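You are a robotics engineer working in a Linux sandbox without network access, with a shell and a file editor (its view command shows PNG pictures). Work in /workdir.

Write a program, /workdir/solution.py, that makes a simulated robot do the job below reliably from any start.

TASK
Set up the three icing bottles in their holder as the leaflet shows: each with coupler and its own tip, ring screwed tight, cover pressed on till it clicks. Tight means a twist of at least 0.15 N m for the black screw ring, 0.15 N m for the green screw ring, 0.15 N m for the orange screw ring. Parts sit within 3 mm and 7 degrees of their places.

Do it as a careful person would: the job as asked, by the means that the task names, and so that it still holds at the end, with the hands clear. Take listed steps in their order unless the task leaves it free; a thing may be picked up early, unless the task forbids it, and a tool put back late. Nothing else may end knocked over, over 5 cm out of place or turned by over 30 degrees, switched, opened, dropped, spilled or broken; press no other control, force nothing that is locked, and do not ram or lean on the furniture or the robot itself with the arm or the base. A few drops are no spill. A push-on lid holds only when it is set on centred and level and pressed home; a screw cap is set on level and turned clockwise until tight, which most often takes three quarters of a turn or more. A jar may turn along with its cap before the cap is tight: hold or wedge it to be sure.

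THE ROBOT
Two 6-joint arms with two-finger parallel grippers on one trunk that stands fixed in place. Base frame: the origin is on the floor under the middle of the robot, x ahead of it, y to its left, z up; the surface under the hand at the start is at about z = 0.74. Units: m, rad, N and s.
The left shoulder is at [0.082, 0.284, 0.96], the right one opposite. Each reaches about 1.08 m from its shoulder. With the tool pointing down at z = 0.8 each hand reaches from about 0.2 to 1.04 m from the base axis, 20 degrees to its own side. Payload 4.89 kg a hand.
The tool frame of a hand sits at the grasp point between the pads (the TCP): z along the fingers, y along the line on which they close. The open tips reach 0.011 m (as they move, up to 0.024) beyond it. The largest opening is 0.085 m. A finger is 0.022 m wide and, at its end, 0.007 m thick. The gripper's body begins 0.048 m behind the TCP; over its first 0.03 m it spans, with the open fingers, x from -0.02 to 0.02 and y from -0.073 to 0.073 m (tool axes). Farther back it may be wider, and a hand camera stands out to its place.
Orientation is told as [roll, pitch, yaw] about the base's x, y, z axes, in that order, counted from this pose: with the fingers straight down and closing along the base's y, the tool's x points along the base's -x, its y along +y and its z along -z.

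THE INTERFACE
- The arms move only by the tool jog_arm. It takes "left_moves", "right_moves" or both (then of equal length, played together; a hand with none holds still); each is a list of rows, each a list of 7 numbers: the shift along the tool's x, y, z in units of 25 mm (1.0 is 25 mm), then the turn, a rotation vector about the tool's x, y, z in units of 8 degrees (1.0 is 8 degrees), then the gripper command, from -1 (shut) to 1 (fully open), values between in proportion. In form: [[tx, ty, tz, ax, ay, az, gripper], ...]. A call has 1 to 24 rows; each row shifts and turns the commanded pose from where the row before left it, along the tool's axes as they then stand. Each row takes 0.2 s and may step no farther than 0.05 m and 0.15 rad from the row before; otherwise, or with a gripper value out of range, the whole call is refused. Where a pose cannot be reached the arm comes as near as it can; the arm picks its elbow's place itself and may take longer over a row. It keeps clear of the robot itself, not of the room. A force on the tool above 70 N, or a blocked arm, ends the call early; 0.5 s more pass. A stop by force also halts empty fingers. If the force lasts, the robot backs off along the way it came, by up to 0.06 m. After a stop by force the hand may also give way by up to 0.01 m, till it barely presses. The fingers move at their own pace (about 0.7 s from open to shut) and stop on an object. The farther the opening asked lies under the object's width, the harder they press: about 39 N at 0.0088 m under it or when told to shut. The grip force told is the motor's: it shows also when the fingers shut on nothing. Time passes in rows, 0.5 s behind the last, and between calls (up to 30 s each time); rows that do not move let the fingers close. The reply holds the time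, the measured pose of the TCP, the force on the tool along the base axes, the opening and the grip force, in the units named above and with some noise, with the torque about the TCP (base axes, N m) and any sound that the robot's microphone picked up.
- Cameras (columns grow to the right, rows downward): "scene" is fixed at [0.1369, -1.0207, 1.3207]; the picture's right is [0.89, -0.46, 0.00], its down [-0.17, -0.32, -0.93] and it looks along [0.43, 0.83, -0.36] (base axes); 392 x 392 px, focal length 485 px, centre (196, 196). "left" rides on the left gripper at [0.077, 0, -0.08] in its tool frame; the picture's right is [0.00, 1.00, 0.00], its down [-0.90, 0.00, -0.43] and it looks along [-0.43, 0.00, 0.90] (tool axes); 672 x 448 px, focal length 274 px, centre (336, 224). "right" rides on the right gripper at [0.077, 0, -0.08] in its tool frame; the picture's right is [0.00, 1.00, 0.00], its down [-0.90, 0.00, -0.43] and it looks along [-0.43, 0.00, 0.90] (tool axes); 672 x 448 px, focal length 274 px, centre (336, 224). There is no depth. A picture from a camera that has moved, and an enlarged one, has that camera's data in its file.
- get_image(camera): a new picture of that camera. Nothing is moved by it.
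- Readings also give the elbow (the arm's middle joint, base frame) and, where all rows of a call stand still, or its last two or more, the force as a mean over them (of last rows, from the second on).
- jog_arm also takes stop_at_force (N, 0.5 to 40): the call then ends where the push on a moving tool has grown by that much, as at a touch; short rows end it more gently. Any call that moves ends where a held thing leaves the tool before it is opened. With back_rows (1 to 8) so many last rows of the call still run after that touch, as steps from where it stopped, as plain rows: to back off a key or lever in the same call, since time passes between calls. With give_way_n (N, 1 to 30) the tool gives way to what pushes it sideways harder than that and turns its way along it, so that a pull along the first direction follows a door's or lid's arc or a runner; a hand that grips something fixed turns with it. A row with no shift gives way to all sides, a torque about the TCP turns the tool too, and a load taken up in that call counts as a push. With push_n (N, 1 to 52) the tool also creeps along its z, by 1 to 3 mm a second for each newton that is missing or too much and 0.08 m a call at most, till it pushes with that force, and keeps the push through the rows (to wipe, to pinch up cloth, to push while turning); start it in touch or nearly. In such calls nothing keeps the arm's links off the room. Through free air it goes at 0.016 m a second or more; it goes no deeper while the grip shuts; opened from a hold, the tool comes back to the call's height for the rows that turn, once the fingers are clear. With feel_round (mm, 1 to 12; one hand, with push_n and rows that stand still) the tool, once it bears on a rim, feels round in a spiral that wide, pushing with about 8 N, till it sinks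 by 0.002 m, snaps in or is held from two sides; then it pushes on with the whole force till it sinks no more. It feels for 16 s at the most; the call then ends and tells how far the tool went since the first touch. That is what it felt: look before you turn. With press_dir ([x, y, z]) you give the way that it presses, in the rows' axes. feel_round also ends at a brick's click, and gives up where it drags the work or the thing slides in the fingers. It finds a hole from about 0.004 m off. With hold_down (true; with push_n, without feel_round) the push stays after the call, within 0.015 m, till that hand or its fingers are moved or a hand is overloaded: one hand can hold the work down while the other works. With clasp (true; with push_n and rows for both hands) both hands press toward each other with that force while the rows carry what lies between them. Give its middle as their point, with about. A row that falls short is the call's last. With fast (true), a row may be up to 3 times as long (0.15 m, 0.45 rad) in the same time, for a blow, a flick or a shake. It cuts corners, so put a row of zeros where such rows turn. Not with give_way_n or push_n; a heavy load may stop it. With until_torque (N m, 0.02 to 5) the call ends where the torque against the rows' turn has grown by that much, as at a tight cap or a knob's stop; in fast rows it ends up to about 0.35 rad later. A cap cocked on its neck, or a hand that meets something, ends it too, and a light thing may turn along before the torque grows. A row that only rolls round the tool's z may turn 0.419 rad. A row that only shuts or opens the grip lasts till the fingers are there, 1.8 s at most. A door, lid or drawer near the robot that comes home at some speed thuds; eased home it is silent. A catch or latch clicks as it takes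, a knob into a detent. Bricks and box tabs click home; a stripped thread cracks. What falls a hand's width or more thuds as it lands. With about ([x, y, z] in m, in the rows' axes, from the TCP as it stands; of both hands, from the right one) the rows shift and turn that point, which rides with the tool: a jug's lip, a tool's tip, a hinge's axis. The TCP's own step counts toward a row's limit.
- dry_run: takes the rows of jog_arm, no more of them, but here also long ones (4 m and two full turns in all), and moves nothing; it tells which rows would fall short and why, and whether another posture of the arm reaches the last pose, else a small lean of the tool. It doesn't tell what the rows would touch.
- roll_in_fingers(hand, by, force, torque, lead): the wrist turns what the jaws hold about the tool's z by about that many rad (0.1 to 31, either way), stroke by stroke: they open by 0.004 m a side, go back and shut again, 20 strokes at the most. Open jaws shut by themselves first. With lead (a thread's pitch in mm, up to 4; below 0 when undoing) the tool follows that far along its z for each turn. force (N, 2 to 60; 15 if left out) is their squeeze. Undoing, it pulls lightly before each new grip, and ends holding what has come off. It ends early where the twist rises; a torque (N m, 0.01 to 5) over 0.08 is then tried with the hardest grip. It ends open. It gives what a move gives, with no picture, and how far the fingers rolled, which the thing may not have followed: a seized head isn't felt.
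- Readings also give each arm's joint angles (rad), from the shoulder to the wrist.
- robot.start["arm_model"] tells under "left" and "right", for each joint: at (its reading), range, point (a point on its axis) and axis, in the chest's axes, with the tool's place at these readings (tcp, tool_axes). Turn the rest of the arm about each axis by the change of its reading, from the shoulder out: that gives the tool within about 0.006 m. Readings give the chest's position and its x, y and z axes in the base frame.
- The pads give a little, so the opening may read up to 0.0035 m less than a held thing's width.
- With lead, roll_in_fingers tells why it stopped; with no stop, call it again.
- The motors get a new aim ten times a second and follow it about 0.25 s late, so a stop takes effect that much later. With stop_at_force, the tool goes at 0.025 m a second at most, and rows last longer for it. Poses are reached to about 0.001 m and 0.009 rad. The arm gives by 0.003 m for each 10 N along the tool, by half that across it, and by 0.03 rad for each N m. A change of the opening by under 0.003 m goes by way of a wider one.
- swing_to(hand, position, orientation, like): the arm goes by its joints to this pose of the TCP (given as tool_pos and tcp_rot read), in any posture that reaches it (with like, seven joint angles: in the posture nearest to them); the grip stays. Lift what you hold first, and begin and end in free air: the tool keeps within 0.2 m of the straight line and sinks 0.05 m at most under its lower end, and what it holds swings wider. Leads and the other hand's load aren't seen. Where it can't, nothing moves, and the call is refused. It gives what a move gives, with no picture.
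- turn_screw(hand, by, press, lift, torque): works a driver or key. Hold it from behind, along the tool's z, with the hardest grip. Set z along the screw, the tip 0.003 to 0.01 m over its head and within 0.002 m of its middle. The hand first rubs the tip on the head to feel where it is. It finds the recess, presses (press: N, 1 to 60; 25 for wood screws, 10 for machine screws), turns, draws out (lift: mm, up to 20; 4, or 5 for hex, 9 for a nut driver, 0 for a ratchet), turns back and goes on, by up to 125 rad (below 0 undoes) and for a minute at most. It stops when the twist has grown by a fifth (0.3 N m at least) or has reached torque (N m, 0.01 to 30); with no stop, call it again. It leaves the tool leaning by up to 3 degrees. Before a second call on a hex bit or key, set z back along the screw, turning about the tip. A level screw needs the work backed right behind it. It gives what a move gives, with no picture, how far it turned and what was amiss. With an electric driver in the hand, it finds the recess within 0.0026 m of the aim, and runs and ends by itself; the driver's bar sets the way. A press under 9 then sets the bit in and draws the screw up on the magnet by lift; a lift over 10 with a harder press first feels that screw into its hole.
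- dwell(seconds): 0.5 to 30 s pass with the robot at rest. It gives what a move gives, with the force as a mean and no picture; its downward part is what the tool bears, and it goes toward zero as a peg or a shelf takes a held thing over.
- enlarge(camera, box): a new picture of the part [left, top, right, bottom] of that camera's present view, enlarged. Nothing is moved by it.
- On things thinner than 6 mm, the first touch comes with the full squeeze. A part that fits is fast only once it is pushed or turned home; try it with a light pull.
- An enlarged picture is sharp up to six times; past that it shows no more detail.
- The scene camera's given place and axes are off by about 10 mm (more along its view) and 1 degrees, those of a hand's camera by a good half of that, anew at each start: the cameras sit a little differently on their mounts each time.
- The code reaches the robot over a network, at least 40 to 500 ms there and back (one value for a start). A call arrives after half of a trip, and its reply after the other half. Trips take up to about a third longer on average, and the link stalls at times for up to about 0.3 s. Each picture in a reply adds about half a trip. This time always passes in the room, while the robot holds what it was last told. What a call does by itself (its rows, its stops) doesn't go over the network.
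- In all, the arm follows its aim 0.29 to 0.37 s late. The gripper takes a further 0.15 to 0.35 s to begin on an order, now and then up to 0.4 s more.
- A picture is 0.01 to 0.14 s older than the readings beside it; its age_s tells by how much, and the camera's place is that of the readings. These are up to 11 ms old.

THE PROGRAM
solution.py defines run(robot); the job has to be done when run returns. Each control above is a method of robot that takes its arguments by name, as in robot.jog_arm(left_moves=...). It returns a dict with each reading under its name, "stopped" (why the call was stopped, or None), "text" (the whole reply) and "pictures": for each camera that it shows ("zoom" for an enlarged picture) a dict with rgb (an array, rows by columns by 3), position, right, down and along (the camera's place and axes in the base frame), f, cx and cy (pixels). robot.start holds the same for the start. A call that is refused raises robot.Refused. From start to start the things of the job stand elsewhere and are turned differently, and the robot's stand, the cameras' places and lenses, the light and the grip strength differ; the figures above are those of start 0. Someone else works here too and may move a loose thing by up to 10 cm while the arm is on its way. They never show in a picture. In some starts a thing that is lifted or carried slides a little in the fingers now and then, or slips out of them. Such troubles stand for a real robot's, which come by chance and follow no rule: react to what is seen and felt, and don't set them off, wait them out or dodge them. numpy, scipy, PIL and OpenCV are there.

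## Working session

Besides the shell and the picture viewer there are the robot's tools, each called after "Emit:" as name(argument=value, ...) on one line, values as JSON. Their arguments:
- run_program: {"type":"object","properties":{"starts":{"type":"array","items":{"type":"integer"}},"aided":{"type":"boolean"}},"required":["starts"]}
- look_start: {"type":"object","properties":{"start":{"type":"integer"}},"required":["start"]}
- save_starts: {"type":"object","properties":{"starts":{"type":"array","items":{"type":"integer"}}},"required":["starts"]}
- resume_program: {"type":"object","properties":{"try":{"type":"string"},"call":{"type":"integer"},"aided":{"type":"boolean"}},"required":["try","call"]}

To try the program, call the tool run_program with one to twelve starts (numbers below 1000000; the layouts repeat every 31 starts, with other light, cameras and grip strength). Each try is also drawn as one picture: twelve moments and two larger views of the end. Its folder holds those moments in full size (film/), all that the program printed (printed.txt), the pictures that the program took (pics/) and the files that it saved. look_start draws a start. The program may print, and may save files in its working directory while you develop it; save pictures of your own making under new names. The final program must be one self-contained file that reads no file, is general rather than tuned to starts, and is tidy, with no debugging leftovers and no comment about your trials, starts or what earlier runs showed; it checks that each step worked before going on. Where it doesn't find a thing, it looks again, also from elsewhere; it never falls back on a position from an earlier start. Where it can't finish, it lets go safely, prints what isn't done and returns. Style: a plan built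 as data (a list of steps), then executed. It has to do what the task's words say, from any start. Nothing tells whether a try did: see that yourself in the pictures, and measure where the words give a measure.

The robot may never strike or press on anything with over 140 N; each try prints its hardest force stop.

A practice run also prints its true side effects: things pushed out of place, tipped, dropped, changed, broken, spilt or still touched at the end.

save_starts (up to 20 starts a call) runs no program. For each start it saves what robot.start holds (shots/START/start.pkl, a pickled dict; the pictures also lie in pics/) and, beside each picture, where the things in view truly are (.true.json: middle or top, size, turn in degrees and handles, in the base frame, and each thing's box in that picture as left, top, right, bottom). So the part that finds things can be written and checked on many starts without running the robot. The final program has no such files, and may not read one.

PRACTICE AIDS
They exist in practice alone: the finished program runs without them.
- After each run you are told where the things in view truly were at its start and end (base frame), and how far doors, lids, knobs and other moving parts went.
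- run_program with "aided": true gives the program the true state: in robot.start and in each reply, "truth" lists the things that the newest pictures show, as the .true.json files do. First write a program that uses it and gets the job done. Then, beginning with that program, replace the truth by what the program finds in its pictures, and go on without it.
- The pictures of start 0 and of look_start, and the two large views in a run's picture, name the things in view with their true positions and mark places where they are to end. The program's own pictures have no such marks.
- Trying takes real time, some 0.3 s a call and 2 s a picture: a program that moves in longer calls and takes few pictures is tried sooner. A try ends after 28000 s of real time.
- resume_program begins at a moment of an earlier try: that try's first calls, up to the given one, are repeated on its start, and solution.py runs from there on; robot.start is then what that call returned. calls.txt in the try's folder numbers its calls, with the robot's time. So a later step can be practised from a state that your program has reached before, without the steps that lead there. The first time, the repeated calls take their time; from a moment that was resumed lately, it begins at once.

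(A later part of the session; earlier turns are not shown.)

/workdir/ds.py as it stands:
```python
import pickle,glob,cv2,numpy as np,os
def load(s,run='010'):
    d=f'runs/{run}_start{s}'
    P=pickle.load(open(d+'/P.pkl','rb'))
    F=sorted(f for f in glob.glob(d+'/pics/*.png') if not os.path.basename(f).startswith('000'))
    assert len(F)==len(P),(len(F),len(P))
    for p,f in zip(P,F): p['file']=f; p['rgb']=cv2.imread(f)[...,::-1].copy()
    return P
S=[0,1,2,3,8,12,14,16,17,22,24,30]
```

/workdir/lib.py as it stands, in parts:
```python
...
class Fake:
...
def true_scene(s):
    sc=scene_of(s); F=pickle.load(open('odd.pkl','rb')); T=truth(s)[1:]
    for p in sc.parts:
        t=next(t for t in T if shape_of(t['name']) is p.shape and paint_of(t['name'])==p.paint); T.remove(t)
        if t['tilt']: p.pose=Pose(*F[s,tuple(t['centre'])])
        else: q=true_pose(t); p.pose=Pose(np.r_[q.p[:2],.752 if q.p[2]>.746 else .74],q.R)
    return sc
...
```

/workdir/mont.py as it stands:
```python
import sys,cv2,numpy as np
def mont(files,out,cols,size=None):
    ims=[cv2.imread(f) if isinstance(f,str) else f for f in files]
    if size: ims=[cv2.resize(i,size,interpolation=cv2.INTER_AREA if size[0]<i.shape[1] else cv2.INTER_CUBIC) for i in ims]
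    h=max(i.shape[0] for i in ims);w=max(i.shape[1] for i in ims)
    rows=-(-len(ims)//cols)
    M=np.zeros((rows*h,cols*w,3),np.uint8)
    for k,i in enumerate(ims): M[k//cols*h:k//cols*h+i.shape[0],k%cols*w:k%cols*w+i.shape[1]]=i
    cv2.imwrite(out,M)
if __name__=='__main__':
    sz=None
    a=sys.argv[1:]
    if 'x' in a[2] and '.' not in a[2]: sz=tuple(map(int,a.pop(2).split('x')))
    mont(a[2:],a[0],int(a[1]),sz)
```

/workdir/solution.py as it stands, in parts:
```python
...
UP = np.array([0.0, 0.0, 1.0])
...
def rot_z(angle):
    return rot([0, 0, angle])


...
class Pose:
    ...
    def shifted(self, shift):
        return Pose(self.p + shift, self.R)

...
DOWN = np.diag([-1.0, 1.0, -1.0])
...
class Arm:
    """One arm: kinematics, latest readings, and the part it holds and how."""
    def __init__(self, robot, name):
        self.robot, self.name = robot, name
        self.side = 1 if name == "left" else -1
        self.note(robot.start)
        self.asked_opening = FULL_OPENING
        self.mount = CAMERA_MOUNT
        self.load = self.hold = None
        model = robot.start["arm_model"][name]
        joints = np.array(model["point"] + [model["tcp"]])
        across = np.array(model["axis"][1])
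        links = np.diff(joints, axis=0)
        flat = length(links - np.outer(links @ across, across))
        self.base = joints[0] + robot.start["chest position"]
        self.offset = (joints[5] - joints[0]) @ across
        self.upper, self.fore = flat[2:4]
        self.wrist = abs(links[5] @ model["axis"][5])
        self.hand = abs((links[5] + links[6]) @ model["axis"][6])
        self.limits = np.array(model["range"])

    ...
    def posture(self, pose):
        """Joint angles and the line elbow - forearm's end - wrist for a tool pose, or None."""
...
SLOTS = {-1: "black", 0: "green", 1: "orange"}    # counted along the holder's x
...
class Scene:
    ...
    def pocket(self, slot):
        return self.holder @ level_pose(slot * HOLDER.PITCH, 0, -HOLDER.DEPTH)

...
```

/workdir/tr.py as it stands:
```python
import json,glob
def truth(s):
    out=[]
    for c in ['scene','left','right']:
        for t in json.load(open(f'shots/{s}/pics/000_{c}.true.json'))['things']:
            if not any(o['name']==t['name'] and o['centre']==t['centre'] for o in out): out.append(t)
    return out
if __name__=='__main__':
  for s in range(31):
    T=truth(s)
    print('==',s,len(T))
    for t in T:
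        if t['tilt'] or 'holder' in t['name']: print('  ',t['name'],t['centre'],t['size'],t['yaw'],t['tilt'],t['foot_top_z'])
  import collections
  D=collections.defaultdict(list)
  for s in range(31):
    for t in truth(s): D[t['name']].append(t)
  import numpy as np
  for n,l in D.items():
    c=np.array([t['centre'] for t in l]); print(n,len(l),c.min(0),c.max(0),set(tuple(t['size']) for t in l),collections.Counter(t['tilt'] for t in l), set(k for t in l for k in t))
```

```bash
cd /workdir; cp solution.py solution_038.py; rm -rf src_038; cp -r src src_038; cat > t_.py <<'E'
from lib import *
import json
F=sorted(glob.glob('runs/038_start126/pics/*.json'),key=lambda f:int(os.path.basename(f).split('_')[0]))
sel=[]
for f in F[40:140]:
    j=json.load(open(f)); p=np.array(j.get('position') or j.get('pos'))
    if p[0]>.78 and p[1]>.33: sel.append(f); print(os.path.basename(f),p.round(3),end='; ')
ims=[cv2.putText(cv2.resize(cv2.imread(f[:-4]+'png'),(255,170)),os.path.basename(f)[:3],(3,15),0,.5,(255,255,0)) for f in sel[:30]]
ims+=[ims[0]*0]*(-len(ims)%5)
cv2.imwrite('v/a.png',np.vstack([np.hstack(ims[i:i+5]) for i in range(0,len(ims),5)]))
print()
sc=true_scene(2); r=Fake(2); arms=[Arm(r,n) for n in ('left','right')]
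for top in (.22,.2,.19,.185):
    def serves(arm,pocket): return all(arm.posture(Pose(pocket.p + h * UP, DOWN)) for h in (0.06, top))
    ok=[(round(far,3),round(np.degrees(way))) for far in np.arange(0,.07,.001) for way in np.radians(np.arange(120,241,10)) if all(any(serves(a,sc.pocket(s).shifted(far*rot_z(way)[:,0])) for a in arms) for s in SLOTS)]
    print(top,ok[:4])
E
python t_.py
```

```text
186_zoom.json [0.87 0.5  0.99]; 188_zoom.json [0.86 0.39 0.98]; 190_zoom.json [0.87 0.5  0.99]; 192_zoom.json [0.86 0.39 0.98]; 196_zoom.json [0.88 0.49 0.95]; 205_zoom.json [0.86 0.5  0.98]; 207_zoom.json [0.86 0.39 0.98]; 209_left.json [0.8  0.52 1.04]; 211_left.json [0.86 0.51 1.  ]; 213_left.json [0.85 0.45 1.02]; 215_left.json [0.88 0.38 1.01]; 217_left.json [0.8  0.38 1.03]; 220_zoom.json [0.89 0.5  0.95]; 222_zoom.json [0.9  0.39 0.95]; 224_zoom.json [0.89 0.51 0.95]; 226_zoom.json [0.9  0.39 0.95]; 228_zoom.json [0.89 0.5  0.95]; 230_zoom.json [0.9  0.39 0.95]; 232_zoom.json [0.89 0.5  0.95]; 235_zoom.json [0.89 0.39 0.94]; 237_zoom.json [0.9  0.51 0.95]; 239_zoom.json [0.89 0.39 0.95]; 241_zoom.json [0.89 0.5  0.95]; 243_zoom.json [0.89 0.39 0.95]; 246_zoom.json [0.93 0.45 0.88]; 426_zoom.json [0.88 0.38 0.96]; 430_zoom.json [0.88 0.38 0.95]; 
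0.22 [(np.float64(0.044), 150), (np.float64(0.044), 160), (np.float64(0.045), 140), (np.float64(0.045), 150)]
0.2 [(np.float64(0.037), 150), (np.float64(0.038), 150), (np.float64(0.038), 160), (np.float64(0.039), 140)]
0.19 [(np.float64(0.034), 150), (np.float64(0.034), 160), (np.float64(0.035), 140), (np.float64(0.035), 150)]
0.185 [(np.float64(0.033), 150), (np.float64(0.033), 160), (np.float64(0.034), 140), (np.float64(0.034), 150)]
```

View /workdir/v/a.png

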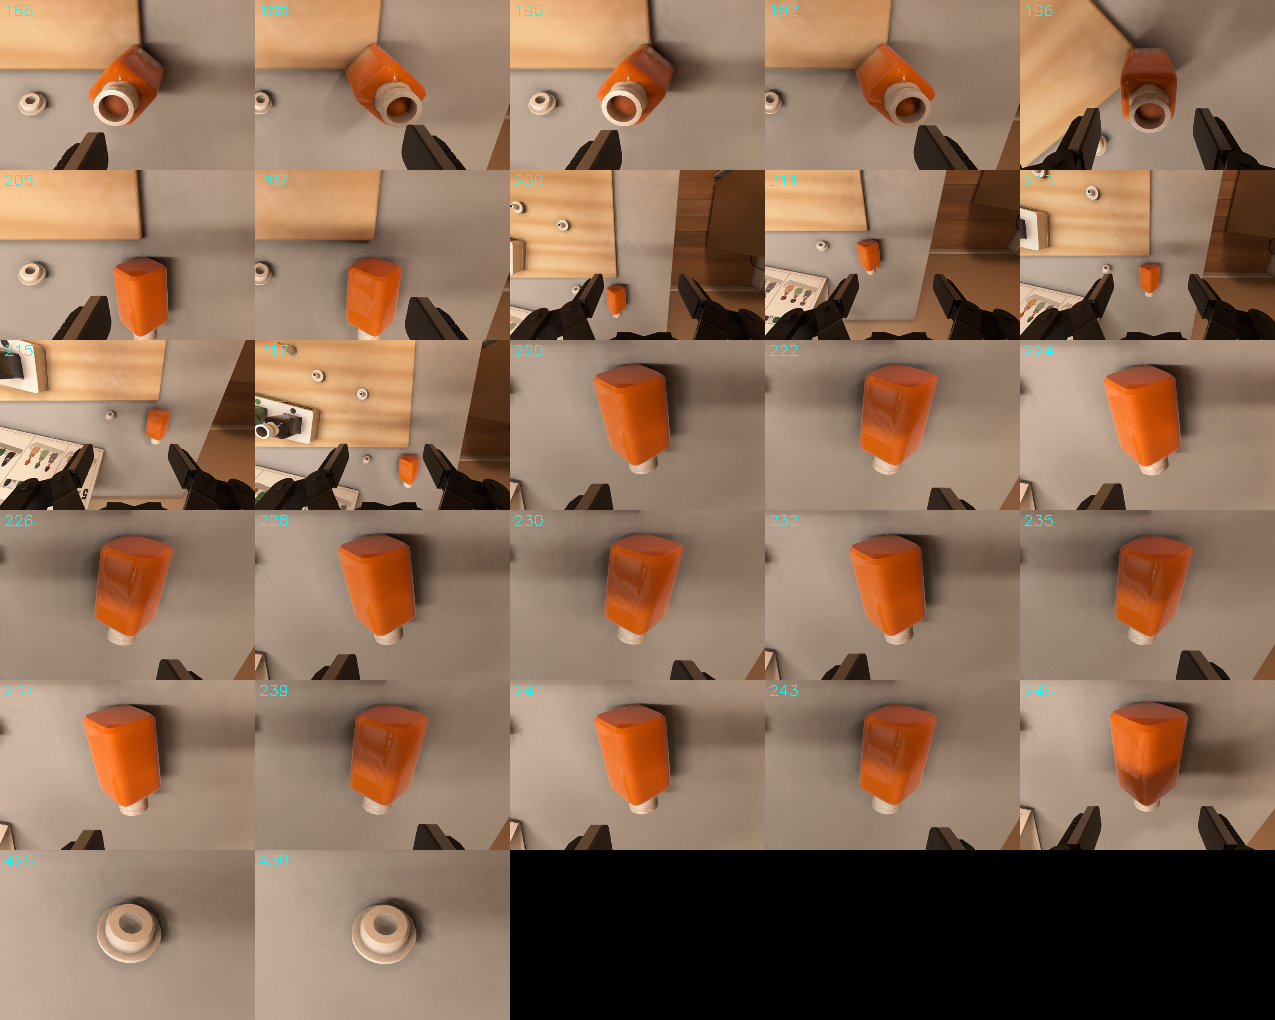

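```bash
cd /workdir && ls && wc -l src/*.py && cmp solution.py solution_038.py && echo same && cat build.sh
```

```text
ba.py
base0.py
build.sh
collect.py
ds.py
e_.py
ed.py
geo.py
hc.py
lib.py
mont.py
mounts.pkl
odd.pkl
odd.py
pics
runs
shots
show.sh
solution.py
solution_038.py
src
src_032
src_038
src_light
start0
t.py
t2.py
t_.py
t_26.py
t_26b.py
t_abs.py
t_btw.py
t_btw2.py
t_cal.py
t_close.py
t_find.py
t_first.py
t_fit2.py
t_fit3.py
t_held2.py
t_held3.py
t_leaf.py
t_leaf2.py
t_mem.py
t_plan.py
t_shape.py
t_v.py
tail.py
tr.py
tro.sh
v
x.py
x_drop.py
x_dry.py
  308 src/a_core.py
  154 src/b_shapes.py
  298 src/c_view.py
  385 src/d_scene.py
  349 src/e_plan.py
  405 src/f_job.py
 1899 total
same
#!/bin/sh
cd /workdir; cat src/*.py > solution.py; [ "$1" = final ] || cat tail.py $1 >> solution.py; python -c "import solution"
```

```bash
cd /workdir && cat src/e_plan.py
```

```text
# ---------------------------------------------------------------- planning moves and grasps

CRUISING_Z, HOVER = 0.885, 0.05
RELEASE_PLAY, SQUEEZE = 0.016, 0.006


def box_edges(low, high, spacing=4 * MM):
    pairs = itertools.combinations(box_corners(low, high), 2)
    return np.vstack([np.linspace(a, b, int(length(b - a) / spacing) + 2)
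                      for a, b in pairs if np.count_nonzero(a - b) == 1])


def link_points(line):
    return np.vstack([np.linspace(a, b, 8) for a, b in zip(line, line[1:])])


def cheapest(options, extra_cost, feasible=lambda option: True):
    """Of (cost, option) pairs, the feasible option with the least cost plus extra cost, or None."""
    best, least = None, np.inf
    for cost, option in sorted(options, key=lambda pair: pair[0]):
        if cost >= least:
            break
        cost += extra_cost(option)
        if cost < least and feasible(option):
            best, least = option, cost
    return best


def crowding(gap):
    """The cost of passing things with so small a gap."""
    return 6 * np.exp(-gap / (2 * MM)) if gap > 0.3 * MM else np.inf


class Room:
    """What one arm has to keep clear of."""
    LINK_RADIUS = 0.06
    FAR = 0.03

    def __init__(self, scene, arm, without=None):
        self.scene, self.arm = scene, arm
        holder, (leaflet, low, high) = scene.boxes()
        self.boxes = [holder, (leaflet, low - 0.1 * UP, high)]
        board = scene.board + box_edges(np.r_[-BOARD_HALF, -0.006], np.r_[BOARD_HALF, 0])
        self.things = np.vstack(
            [frame.world(box_edges(low, high)) for frame, low, high in self.boxes]
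            + [part.pose.world(part.shape.skin) for part in scene.parts
               if part.pose and part is not without])
        self.points = np.vstack([self.things, board])
        self.other_hand = parking(-arm.side).p + np.outer(np.linspace(0, 0.35, 8), UP)
        self.body = np.array([[0.0, -0.1], [0.08, -0.33]]) * [1, arm.side]

    def headroom(self, tool, opening):
        corners = tool.world(hand_corners(opening))
        return (corners[:, 2] - self.scene.floor(corners)).min()

    def gap(self, tool, opening):
        """The least distance from the hand and the arm to anything; negative if out of reach."""
        posture = self.arm.posture(tool)
        if not posture or self.headroom(tool, opening) < 1.2 * MM:
            return -1
        corners, boxes, links = hand_corners(opening), hand_boxes(opening), link_points(posture[1])
        local, forearm = tool.local(self.points), tool.local(links[:8, None])
        local = local[(local[:, 2] < 0.025 + self.FAR) & (length(local[:, :2]) < 0.105 + self.FAR)]
        gaps = [box_distance(local[:, None], boxes[:, 0], boxes[:, 1]).min(initial=self.FAR),
                length(links[:, None] - self.points[::40]).min() - self.LINK_RADIUS - 0.01,
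                links[:, 2].min() - BOARD_Z - self.LINK_RADIUS,
                length(np.vstack([links, tool.p])[:, None] - self.other_hand).min() - 0.2,
                length(links[:, None, :2] - self.body).min() - 0.27,
                box_distance(forearm, boxes[:-2, 0], boxes[:-2, 1]).min() - 0.06]
        for frame, low, high in self.boxes:
            gaps += [box_distance(frame.local(tool.world(corners)), low, high).min(),
                     box_distance(frame.local(links), low, high).min() - self.LINK_RADIUS]
        return min(gaps)

    def travel_gap(self, tool):
        """The same for the hand as it is now, with its load."""
        gap = self.gap(tool, self.arm.asked_opening)
        if self.arm.load:
            local = (tool @ self.arm.hold).local(self.points)
            gap = min(gap, box_distance(local, *self.arm.load.shape.bounds).min())
        return gap

    def within_reach(self, tool):
        """The pose, drawn toward the middle of the arm's range as far as needed."""
        middle = np.r_[0.55, 0.15 * self.arm.side, tool.p[2]]
        nearer = (tool.shifted(t * (middle - tool.p)) for t in np.linspace(0, 1, 50))
        return next(filter(self.arm.posture, nearer), tool)

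    def viewpoint(self, target, distance, yaw, pitch):
        """A free pose in which the camera faces a target, leaning back if it is far; or None."""
        for lean in np.arange(0, 0.9, 0.08):
            axes = rot_y(-lean) @ tool_axes(yaw, pitch)
            place = target - axes @ CAMERA_MOUNT.world(distance * UP)
            tool = Pose(np.r_[place[:2], max(place[2], CRUISING_Z)], axes)
            if self.travel_gap(tool) > 0.015:
                return tool
        return None

    def route(self, goal):
        """The corners of a clear way to a pose: up as far as needed, across and down."""
        start = self.arm.pose
        margin = min(0.015, 0.8 * self.travel_gap(goal))
        lowest = CRUISING_Z + (self.arm.load.shape.radius if self.arm.load else 0)
        heights = max(start.p[2], goal.p[2], lowest) + np.arange(0, 0.25, 0.03)
        for detour, z in itertools.product((False, True), heights if margin > 0 else ()):
            up, across = (self.within_reach(Pose(np.r_[pose.p[:2], z], pose.R))
                          for pose in (start, goal))
            middle = [Pose(np.r_[0.55, 0.15 * self.arm.side, z], DOWN)] if detour else []
            corners = [up, *middle, across, goal]
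            if all(self.travel_gap(pose) > margin for a, b in zip(corners, corners[1:])
                   for pose in self.arm.line(a, b, 0.015)):
                return corners
        return None


def parking(side):
    return Pose(np.array([0.36, 0.58 * side, 1.10]), DOWN)


def wrist_cost(tool):
    """A small preference for having the camera on the side away from the robot."""
    return 0.15 * (1 + tool.R[0, 0])


def serves(arm, pocket):
    """Whether an arm can work straight down over a pocket."""
    return all(arm.posture(Pose(pocket.p + height * UP, DOWN)) for height in (0.06, 0.22))


def spun_like(shape, pose, model):
    """The same part in the same place, its frame spun about the axis to be like a model's."""
    turn = pose.R.T @ model.R
    spin = np.arctan2(turn[1, 0] - turn[0, 1], turn[0, 0] + turn[1, 1])
    return pose @ level_pose(0, 0, 0, spin - wrap(spin, np.pi / 2) if shape.square else spin)


def crosswise(hold):
    """Whether the pads are across a part's length rather than on its waist."""
    return abs(hold.axis[1]) > 0.2


def hold_pitch(hold):
    """The tool's pitch at which a held part stands upright, if it can."""
    return 0.0 if crosswise(hold) else np.arctan2(hold.axis[0], -hold.axis[2])


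def centred(part, hold):
    """A part's pose in the tool frame once the pads have closed on its waist and squared it up."""
    if crosswise(hold):
        return hold
    axes = rot(np.cross(hold.axis, unit(hold.axis * [1, 0, 1]))) @ hold.R
    waist = part.kind.waists[0] * UP
    return Pose(hold.world(waist) * [1, 0, 1] - axes @ waist, axes)


def held_width(part, hold):
    """The gap between the pads; a square part is wider across its corners."""
    if crosswise(hold):
        return round(np.ptp(part.shape.points @ hold.R[1]), 3)
    extra = 2 * part.shape.flat(0) * (abs(unit(hold.R[1, :2])).sum() - 1)
    return round(part.kind.width + extra, 4)


def way_down(part, hold):
    """How to put a held part on a flat surface, upright if possible: cost, pitch, TCP height."""
    upright, points = hold_pitch(hold), hold.world(part.shape.points)
    corners = hand_corners(held_width(part, hold))
    ways = [(np.inf, 0, 0)]
    for rest, lean in itertools.product(part.shape.rests[:-1], (0, 0.12, 0.24)):
        pitch = upright - np.sign(upright) * (rest + lean)
        up = tool_axes(0, pitch)[2]
        foot = -(points @ up).min()
        drop = max(0.3 * MM, 1.6 * MM - (corners @ up).min() - foot)
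        if drop < 11 * MM and abs(pitch) < 1.2:
            cost = 3 * (rest > 0) + 3 * rest + 5 * lean + 0.2 * drop / MM + 0.5 * pitch ** 2
            ways.append((cost, pitch, foot + drop))
    return min(ways)


@dataclass(frozen=True)
class Grasp:
    arm: Arm
    tool: Pose
    width: float
    opening: float
    squeeze: float = SQUEEZE
    direct: bool = False

    def likeness(self, tool):
        """1 for a tool that is turned as in this grasp, falling to 0 for one that is not."""
        return np.exp(6 * (np.vdot(self.tool.R, tool.R) - 3))

    def above(self, height):
        """The pose from which the fingers come down along the part's sides."""
        closing = self.tool.R[:, 1]
        return self.tool.shifted(height * unit(UP - closing[2] * closing))


def waist_grip(kind, waist, bite, axes=DOWN, aside=0.0):
    """The tool's pose in a part's frame when the pads hold its waist."""
    return Pose(waist * UP - axes @ [aside, 0, tip_reach(kind.width) - bite], axes)


def waist_grips(part):
    """Ways to close on a part's waist: cost, cost of putting it down, if straight, tool pose."""
    kind, shape, axis = part.kind, part.shape, part.pose.axis
    model = rot_z(np.arctan2(axis[1], axis[0])) @ rot_y(part.pose.tilt)
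    pose = spun_like(shape, part.pose, Pose(0 * UP, model if abs(axis[2]) < 0.995 else np.eye(3)))
    frames = [pose @ level_pose(0, 0, 0, spin)
              for spin in np.radians(np.arange(0, 360, 90 if shape.square else 15))]
    frames = [frame for frame in frames if abs(frame.R[2, 1]) < (0.75 if shape.square else 0.3)]
    for spin, pitch, waist, bite, aside in itertools.product(
            (0, np.pi / 4) if shape.square else (0,), np.radians(np.arange(-175, 181, 5)),
            kind.waists, (kind.bite, 0.55 * kind.bite), np.array([0, -2.5, 2.5, -5, 5]) * MM):
        grip = waist_grip(kind, waist, bite, tool_axes(spin, pitch), aside)
        cost = 0.12 * abs(aside) / MM + 0.8 * (bite < kind.bite) + 0.3 * kind.waists.index(waist)
        detour = 4 + way_down(part, grip.inverse())[0]
        for frame in frames:
            yield cost + 3 * spin, detour, spin == pitch == 0, frame @ grip


def cross_grips(part, holder):
    """The same across a small part's length: a last resort to get it into the open."""
    shape, points = part.shape, part.pose.world(part.shape.points)
    middle = np.r_[part.centre[:2], (points[:, 2].min() + points[:, 2].max()) / 2]
    leans = [(0, pitch, 0) for pitch in np.linspace(-0.8, 0.8, 11)] + [(0.3, 0, 0), (-0.3, 0, 0)]
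    for yaw, lean in itertools.product(np.radians(np.arange(0, 360, 10)), leans):
        axes = tool_axes(holder.yaw + yaw) @ rot(lean)
        lengthwise, span = abs(part.pose.axis @ axes[:, 1]), (points - middle) @ axes[:, 1]
        if lengthwise < 0.25 or shape.height > FULL_OPENING:
            continue
        for bite in np.arange(-1, 14, 2) * MM:
            offset = [0, (span.min() + span.max()) / 2, bite - tip_reach(np.ptp(span))]
            yield 7 - 0.3 * bite / MM - lengthwise, 14, False, Pose(middle + axes @ offset, axes)


def plan_grasp(scene, arms, part):
    """The best grasp: one that can set the part in place, else one to stand it up or pass it on.

    Grasps like those that were tried before count as worse.
    """
    rooms = {arm: Room(scene, arm, without=part) for arm in arms}
    serving = [arm for arm in arms if serves(arm, scene.pocket(part.slot))]
    points, options = part.pose.world(part.shape.points), []
    for cost, detour, straight, tool in (*waist_grips(part), *cross_grips(part, scene.holder)):
        if tool.axis[2] > -0.4:
            continue
        hold = tool.inverse() @ part.pose
        width, squeeze = held_width(part, hold), SQUEEZE * (2 if crosswise(hold) else 1)
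        widest = round(2 * abs((points - tool.p) @ tool.R[:, 1]).max(), 3)
        cost += wrist_cost(tool) + 1 + tool.axis[2] + abs(tool.R[2, 1])
        for arm, (play, tight) in itertools.product(arms, ((0.016, 0), (0.007, 0.8))):
            direct = straight and arm in serving
            across = 1.5 * max(0, 0.1 - arm.side * tool.p[1])
            stale = sum(2 * old.likeness(tool) for old in part.grasps if old.arm is arm)
            options.append((cost + tight + across + stale + (0 if direct else detour),
                            Grasp(arm, tool, width, widest + play, squeeze, direct)))

    def closeness(grasp):
        room = rooms[grasp.arm]
        gap = room.gap(grasp.tool, grasp.opening)
        if gap <= 0 or room.gap(grasp.tool, grasp.width) <= 0:
            return np.inf
        return crowding(min(gap, *(room.gap(grasp.above(h), grasp.opening) for h in (0.02, 0.06))))

    return cheapest(options, closeness)


def plan_seating(scene, arm, part, hold, askew=0 * UP):
    """The tool pose that holds a part in its place, closing along askew if that is given."""
    room = Room(scene, arm, without=part)
    yaws = np.radians(np.arange(0, 360, 90 if part.shape.square else 10))
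    tools = [scene.seat(part) @ level_pose(0, 0, 0, yaw) @ hold.inverse() for yaw in yaws]

    def closeness(tool):
        return crowding(min(room.gap(tool.shifted(h * UP), part.kind.width + RELEASE_PLAY)
                            for h in (0.01, 0.05)))

    return cheapest([(wrist_cost(tool) + 1 - abs(askew @ tool.R[:, 1]), tool) for tool in tools],
                    closeness)


def can_stand_up(room, pose, opening):
    """Whether a part stands, or lies so that the hand can lean in over its top to take it."""
    frame = level_pose(*pose.p[:2], BOARD_Z, np.arctan2(pose.axis[1], pose.axis[0]))
    tool = frame @ Pose(np.array([0.03, 0, 0.03]), tool_axes(0, 0.9))
    return pose.tilt < 0.5 or room.gap(tool, opening) > 0.015


def plan_set_down(scene, arm, takers):
    """The tool pose that puts the held part on a free spot of the board within a taker's reach."""
    part, room = arm.load, Room(scene, arm)
    cost, pitch, height = way_down(part, arm.hold)
    middle = arm.hold.world(part.shape.middle)
    spots = scene.board + lattice(*(np.arange(0.045 - half, half - 0.044, 0.02)
                                    for half in BOARD_HALF), [0]).reshape(-1, 3)
    options = []
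    for spot in spots:
        space = length((room.things - spot)[:, :2]).min() - part.shape.radius
        if space < 0.012 or not any(serves(taker, Pose(spot, DOWN)) for taker in takers):
            continue
        remote = (length((spot - arm.pose.p)[:2]) + length(spot - scene.pocket(part.slot).p)
                  + 3 * length(spot[:2] - [0.6, 0]) + 40 * max(0, 0.07 - space))
        for yaw in np.radians(np.arange(0, 360, 20)):
            axes = tool_axes(yaw, pitch)
            tool = Pose(np.r_[(spot - axes @ middle)[:2], spot[2] + height], axes)
            options.append((cost + remote + 0.1 * length(turn_of(axes.T @ arm.pose.R)), tool))

    def closeness(tool):
        opening = held_width(part, arm.hold) + RELEASE_PLAY
        gap = min(room.gap(tool.shifted(h * UP), opening) for h in (0, 0.07))
        return crowding(gap / 3) + 2 * (not can_stand_up(room, tool @ arm.hold, opening))

    return cheapest(options, closeness, lambda tool: room.route(tool.shifted(HOVER * UP)))


def plan_holder_shift(scene, arms):
    """The shortest clear shift of the holder that brings all its pockets within reach."""
    loose = np.vstack([part.pose.world(part.shape.skin) for part in scene.loose_parts()])

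    def blocked(shift):
        served = all(any(serves(arm, scene.pocket(slot).shifted(0.75 * shift)) for arm in arms)
                     for slot in SLOTS)
        clear = all(HOLDER.borders(scene.holder.shifted(t * shift).local(loose))[0].max() < -3 * MM
                    for t in (0.3, 0.6, 1))
        return 0 if served and clear else np.inf

    return cheapest([(far, far * rot_z(way)[:, 0]) for far in np.arange(0.02, 0.15, 0.005)
                     for way in np.radians(np.arange(120, 241, 10))], blocked)


def plan_holder_grasp(scene, arms):
    """A grasp of a bridge between two pockets."""
    rooms = {arm: Room(scene, arm) for arm in arms}
    options = []
    for arm, side, yaw, pitch in itertools.product(arms, (-0.5, 0.5), np.radians([-90, 90]),
                                                   np.linspace(-0.5, 0.5, 11)):
        axes = tool_axes(yaw, pitch)
        tips = np.array([side * HOLDER.PITCH, 0, -0.012])
        tool = scene.holder @ Pose(tips - tip_reach(HOLDER.BRIDGE) * axes[:, 2], axes)
        options.append((abs(pitch) + wrist_cost(tool), Grasp(arm, tool, HOLDER.BRIDGE, 0.05)))

    def closeness(grasp):
        room = rooms[grasp.arm]
        return crowding(min(room.gap(grasp.above(h), grasp.opening) for h in (0.03, 0.07)))

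    return cheapest(options, closeness)
```

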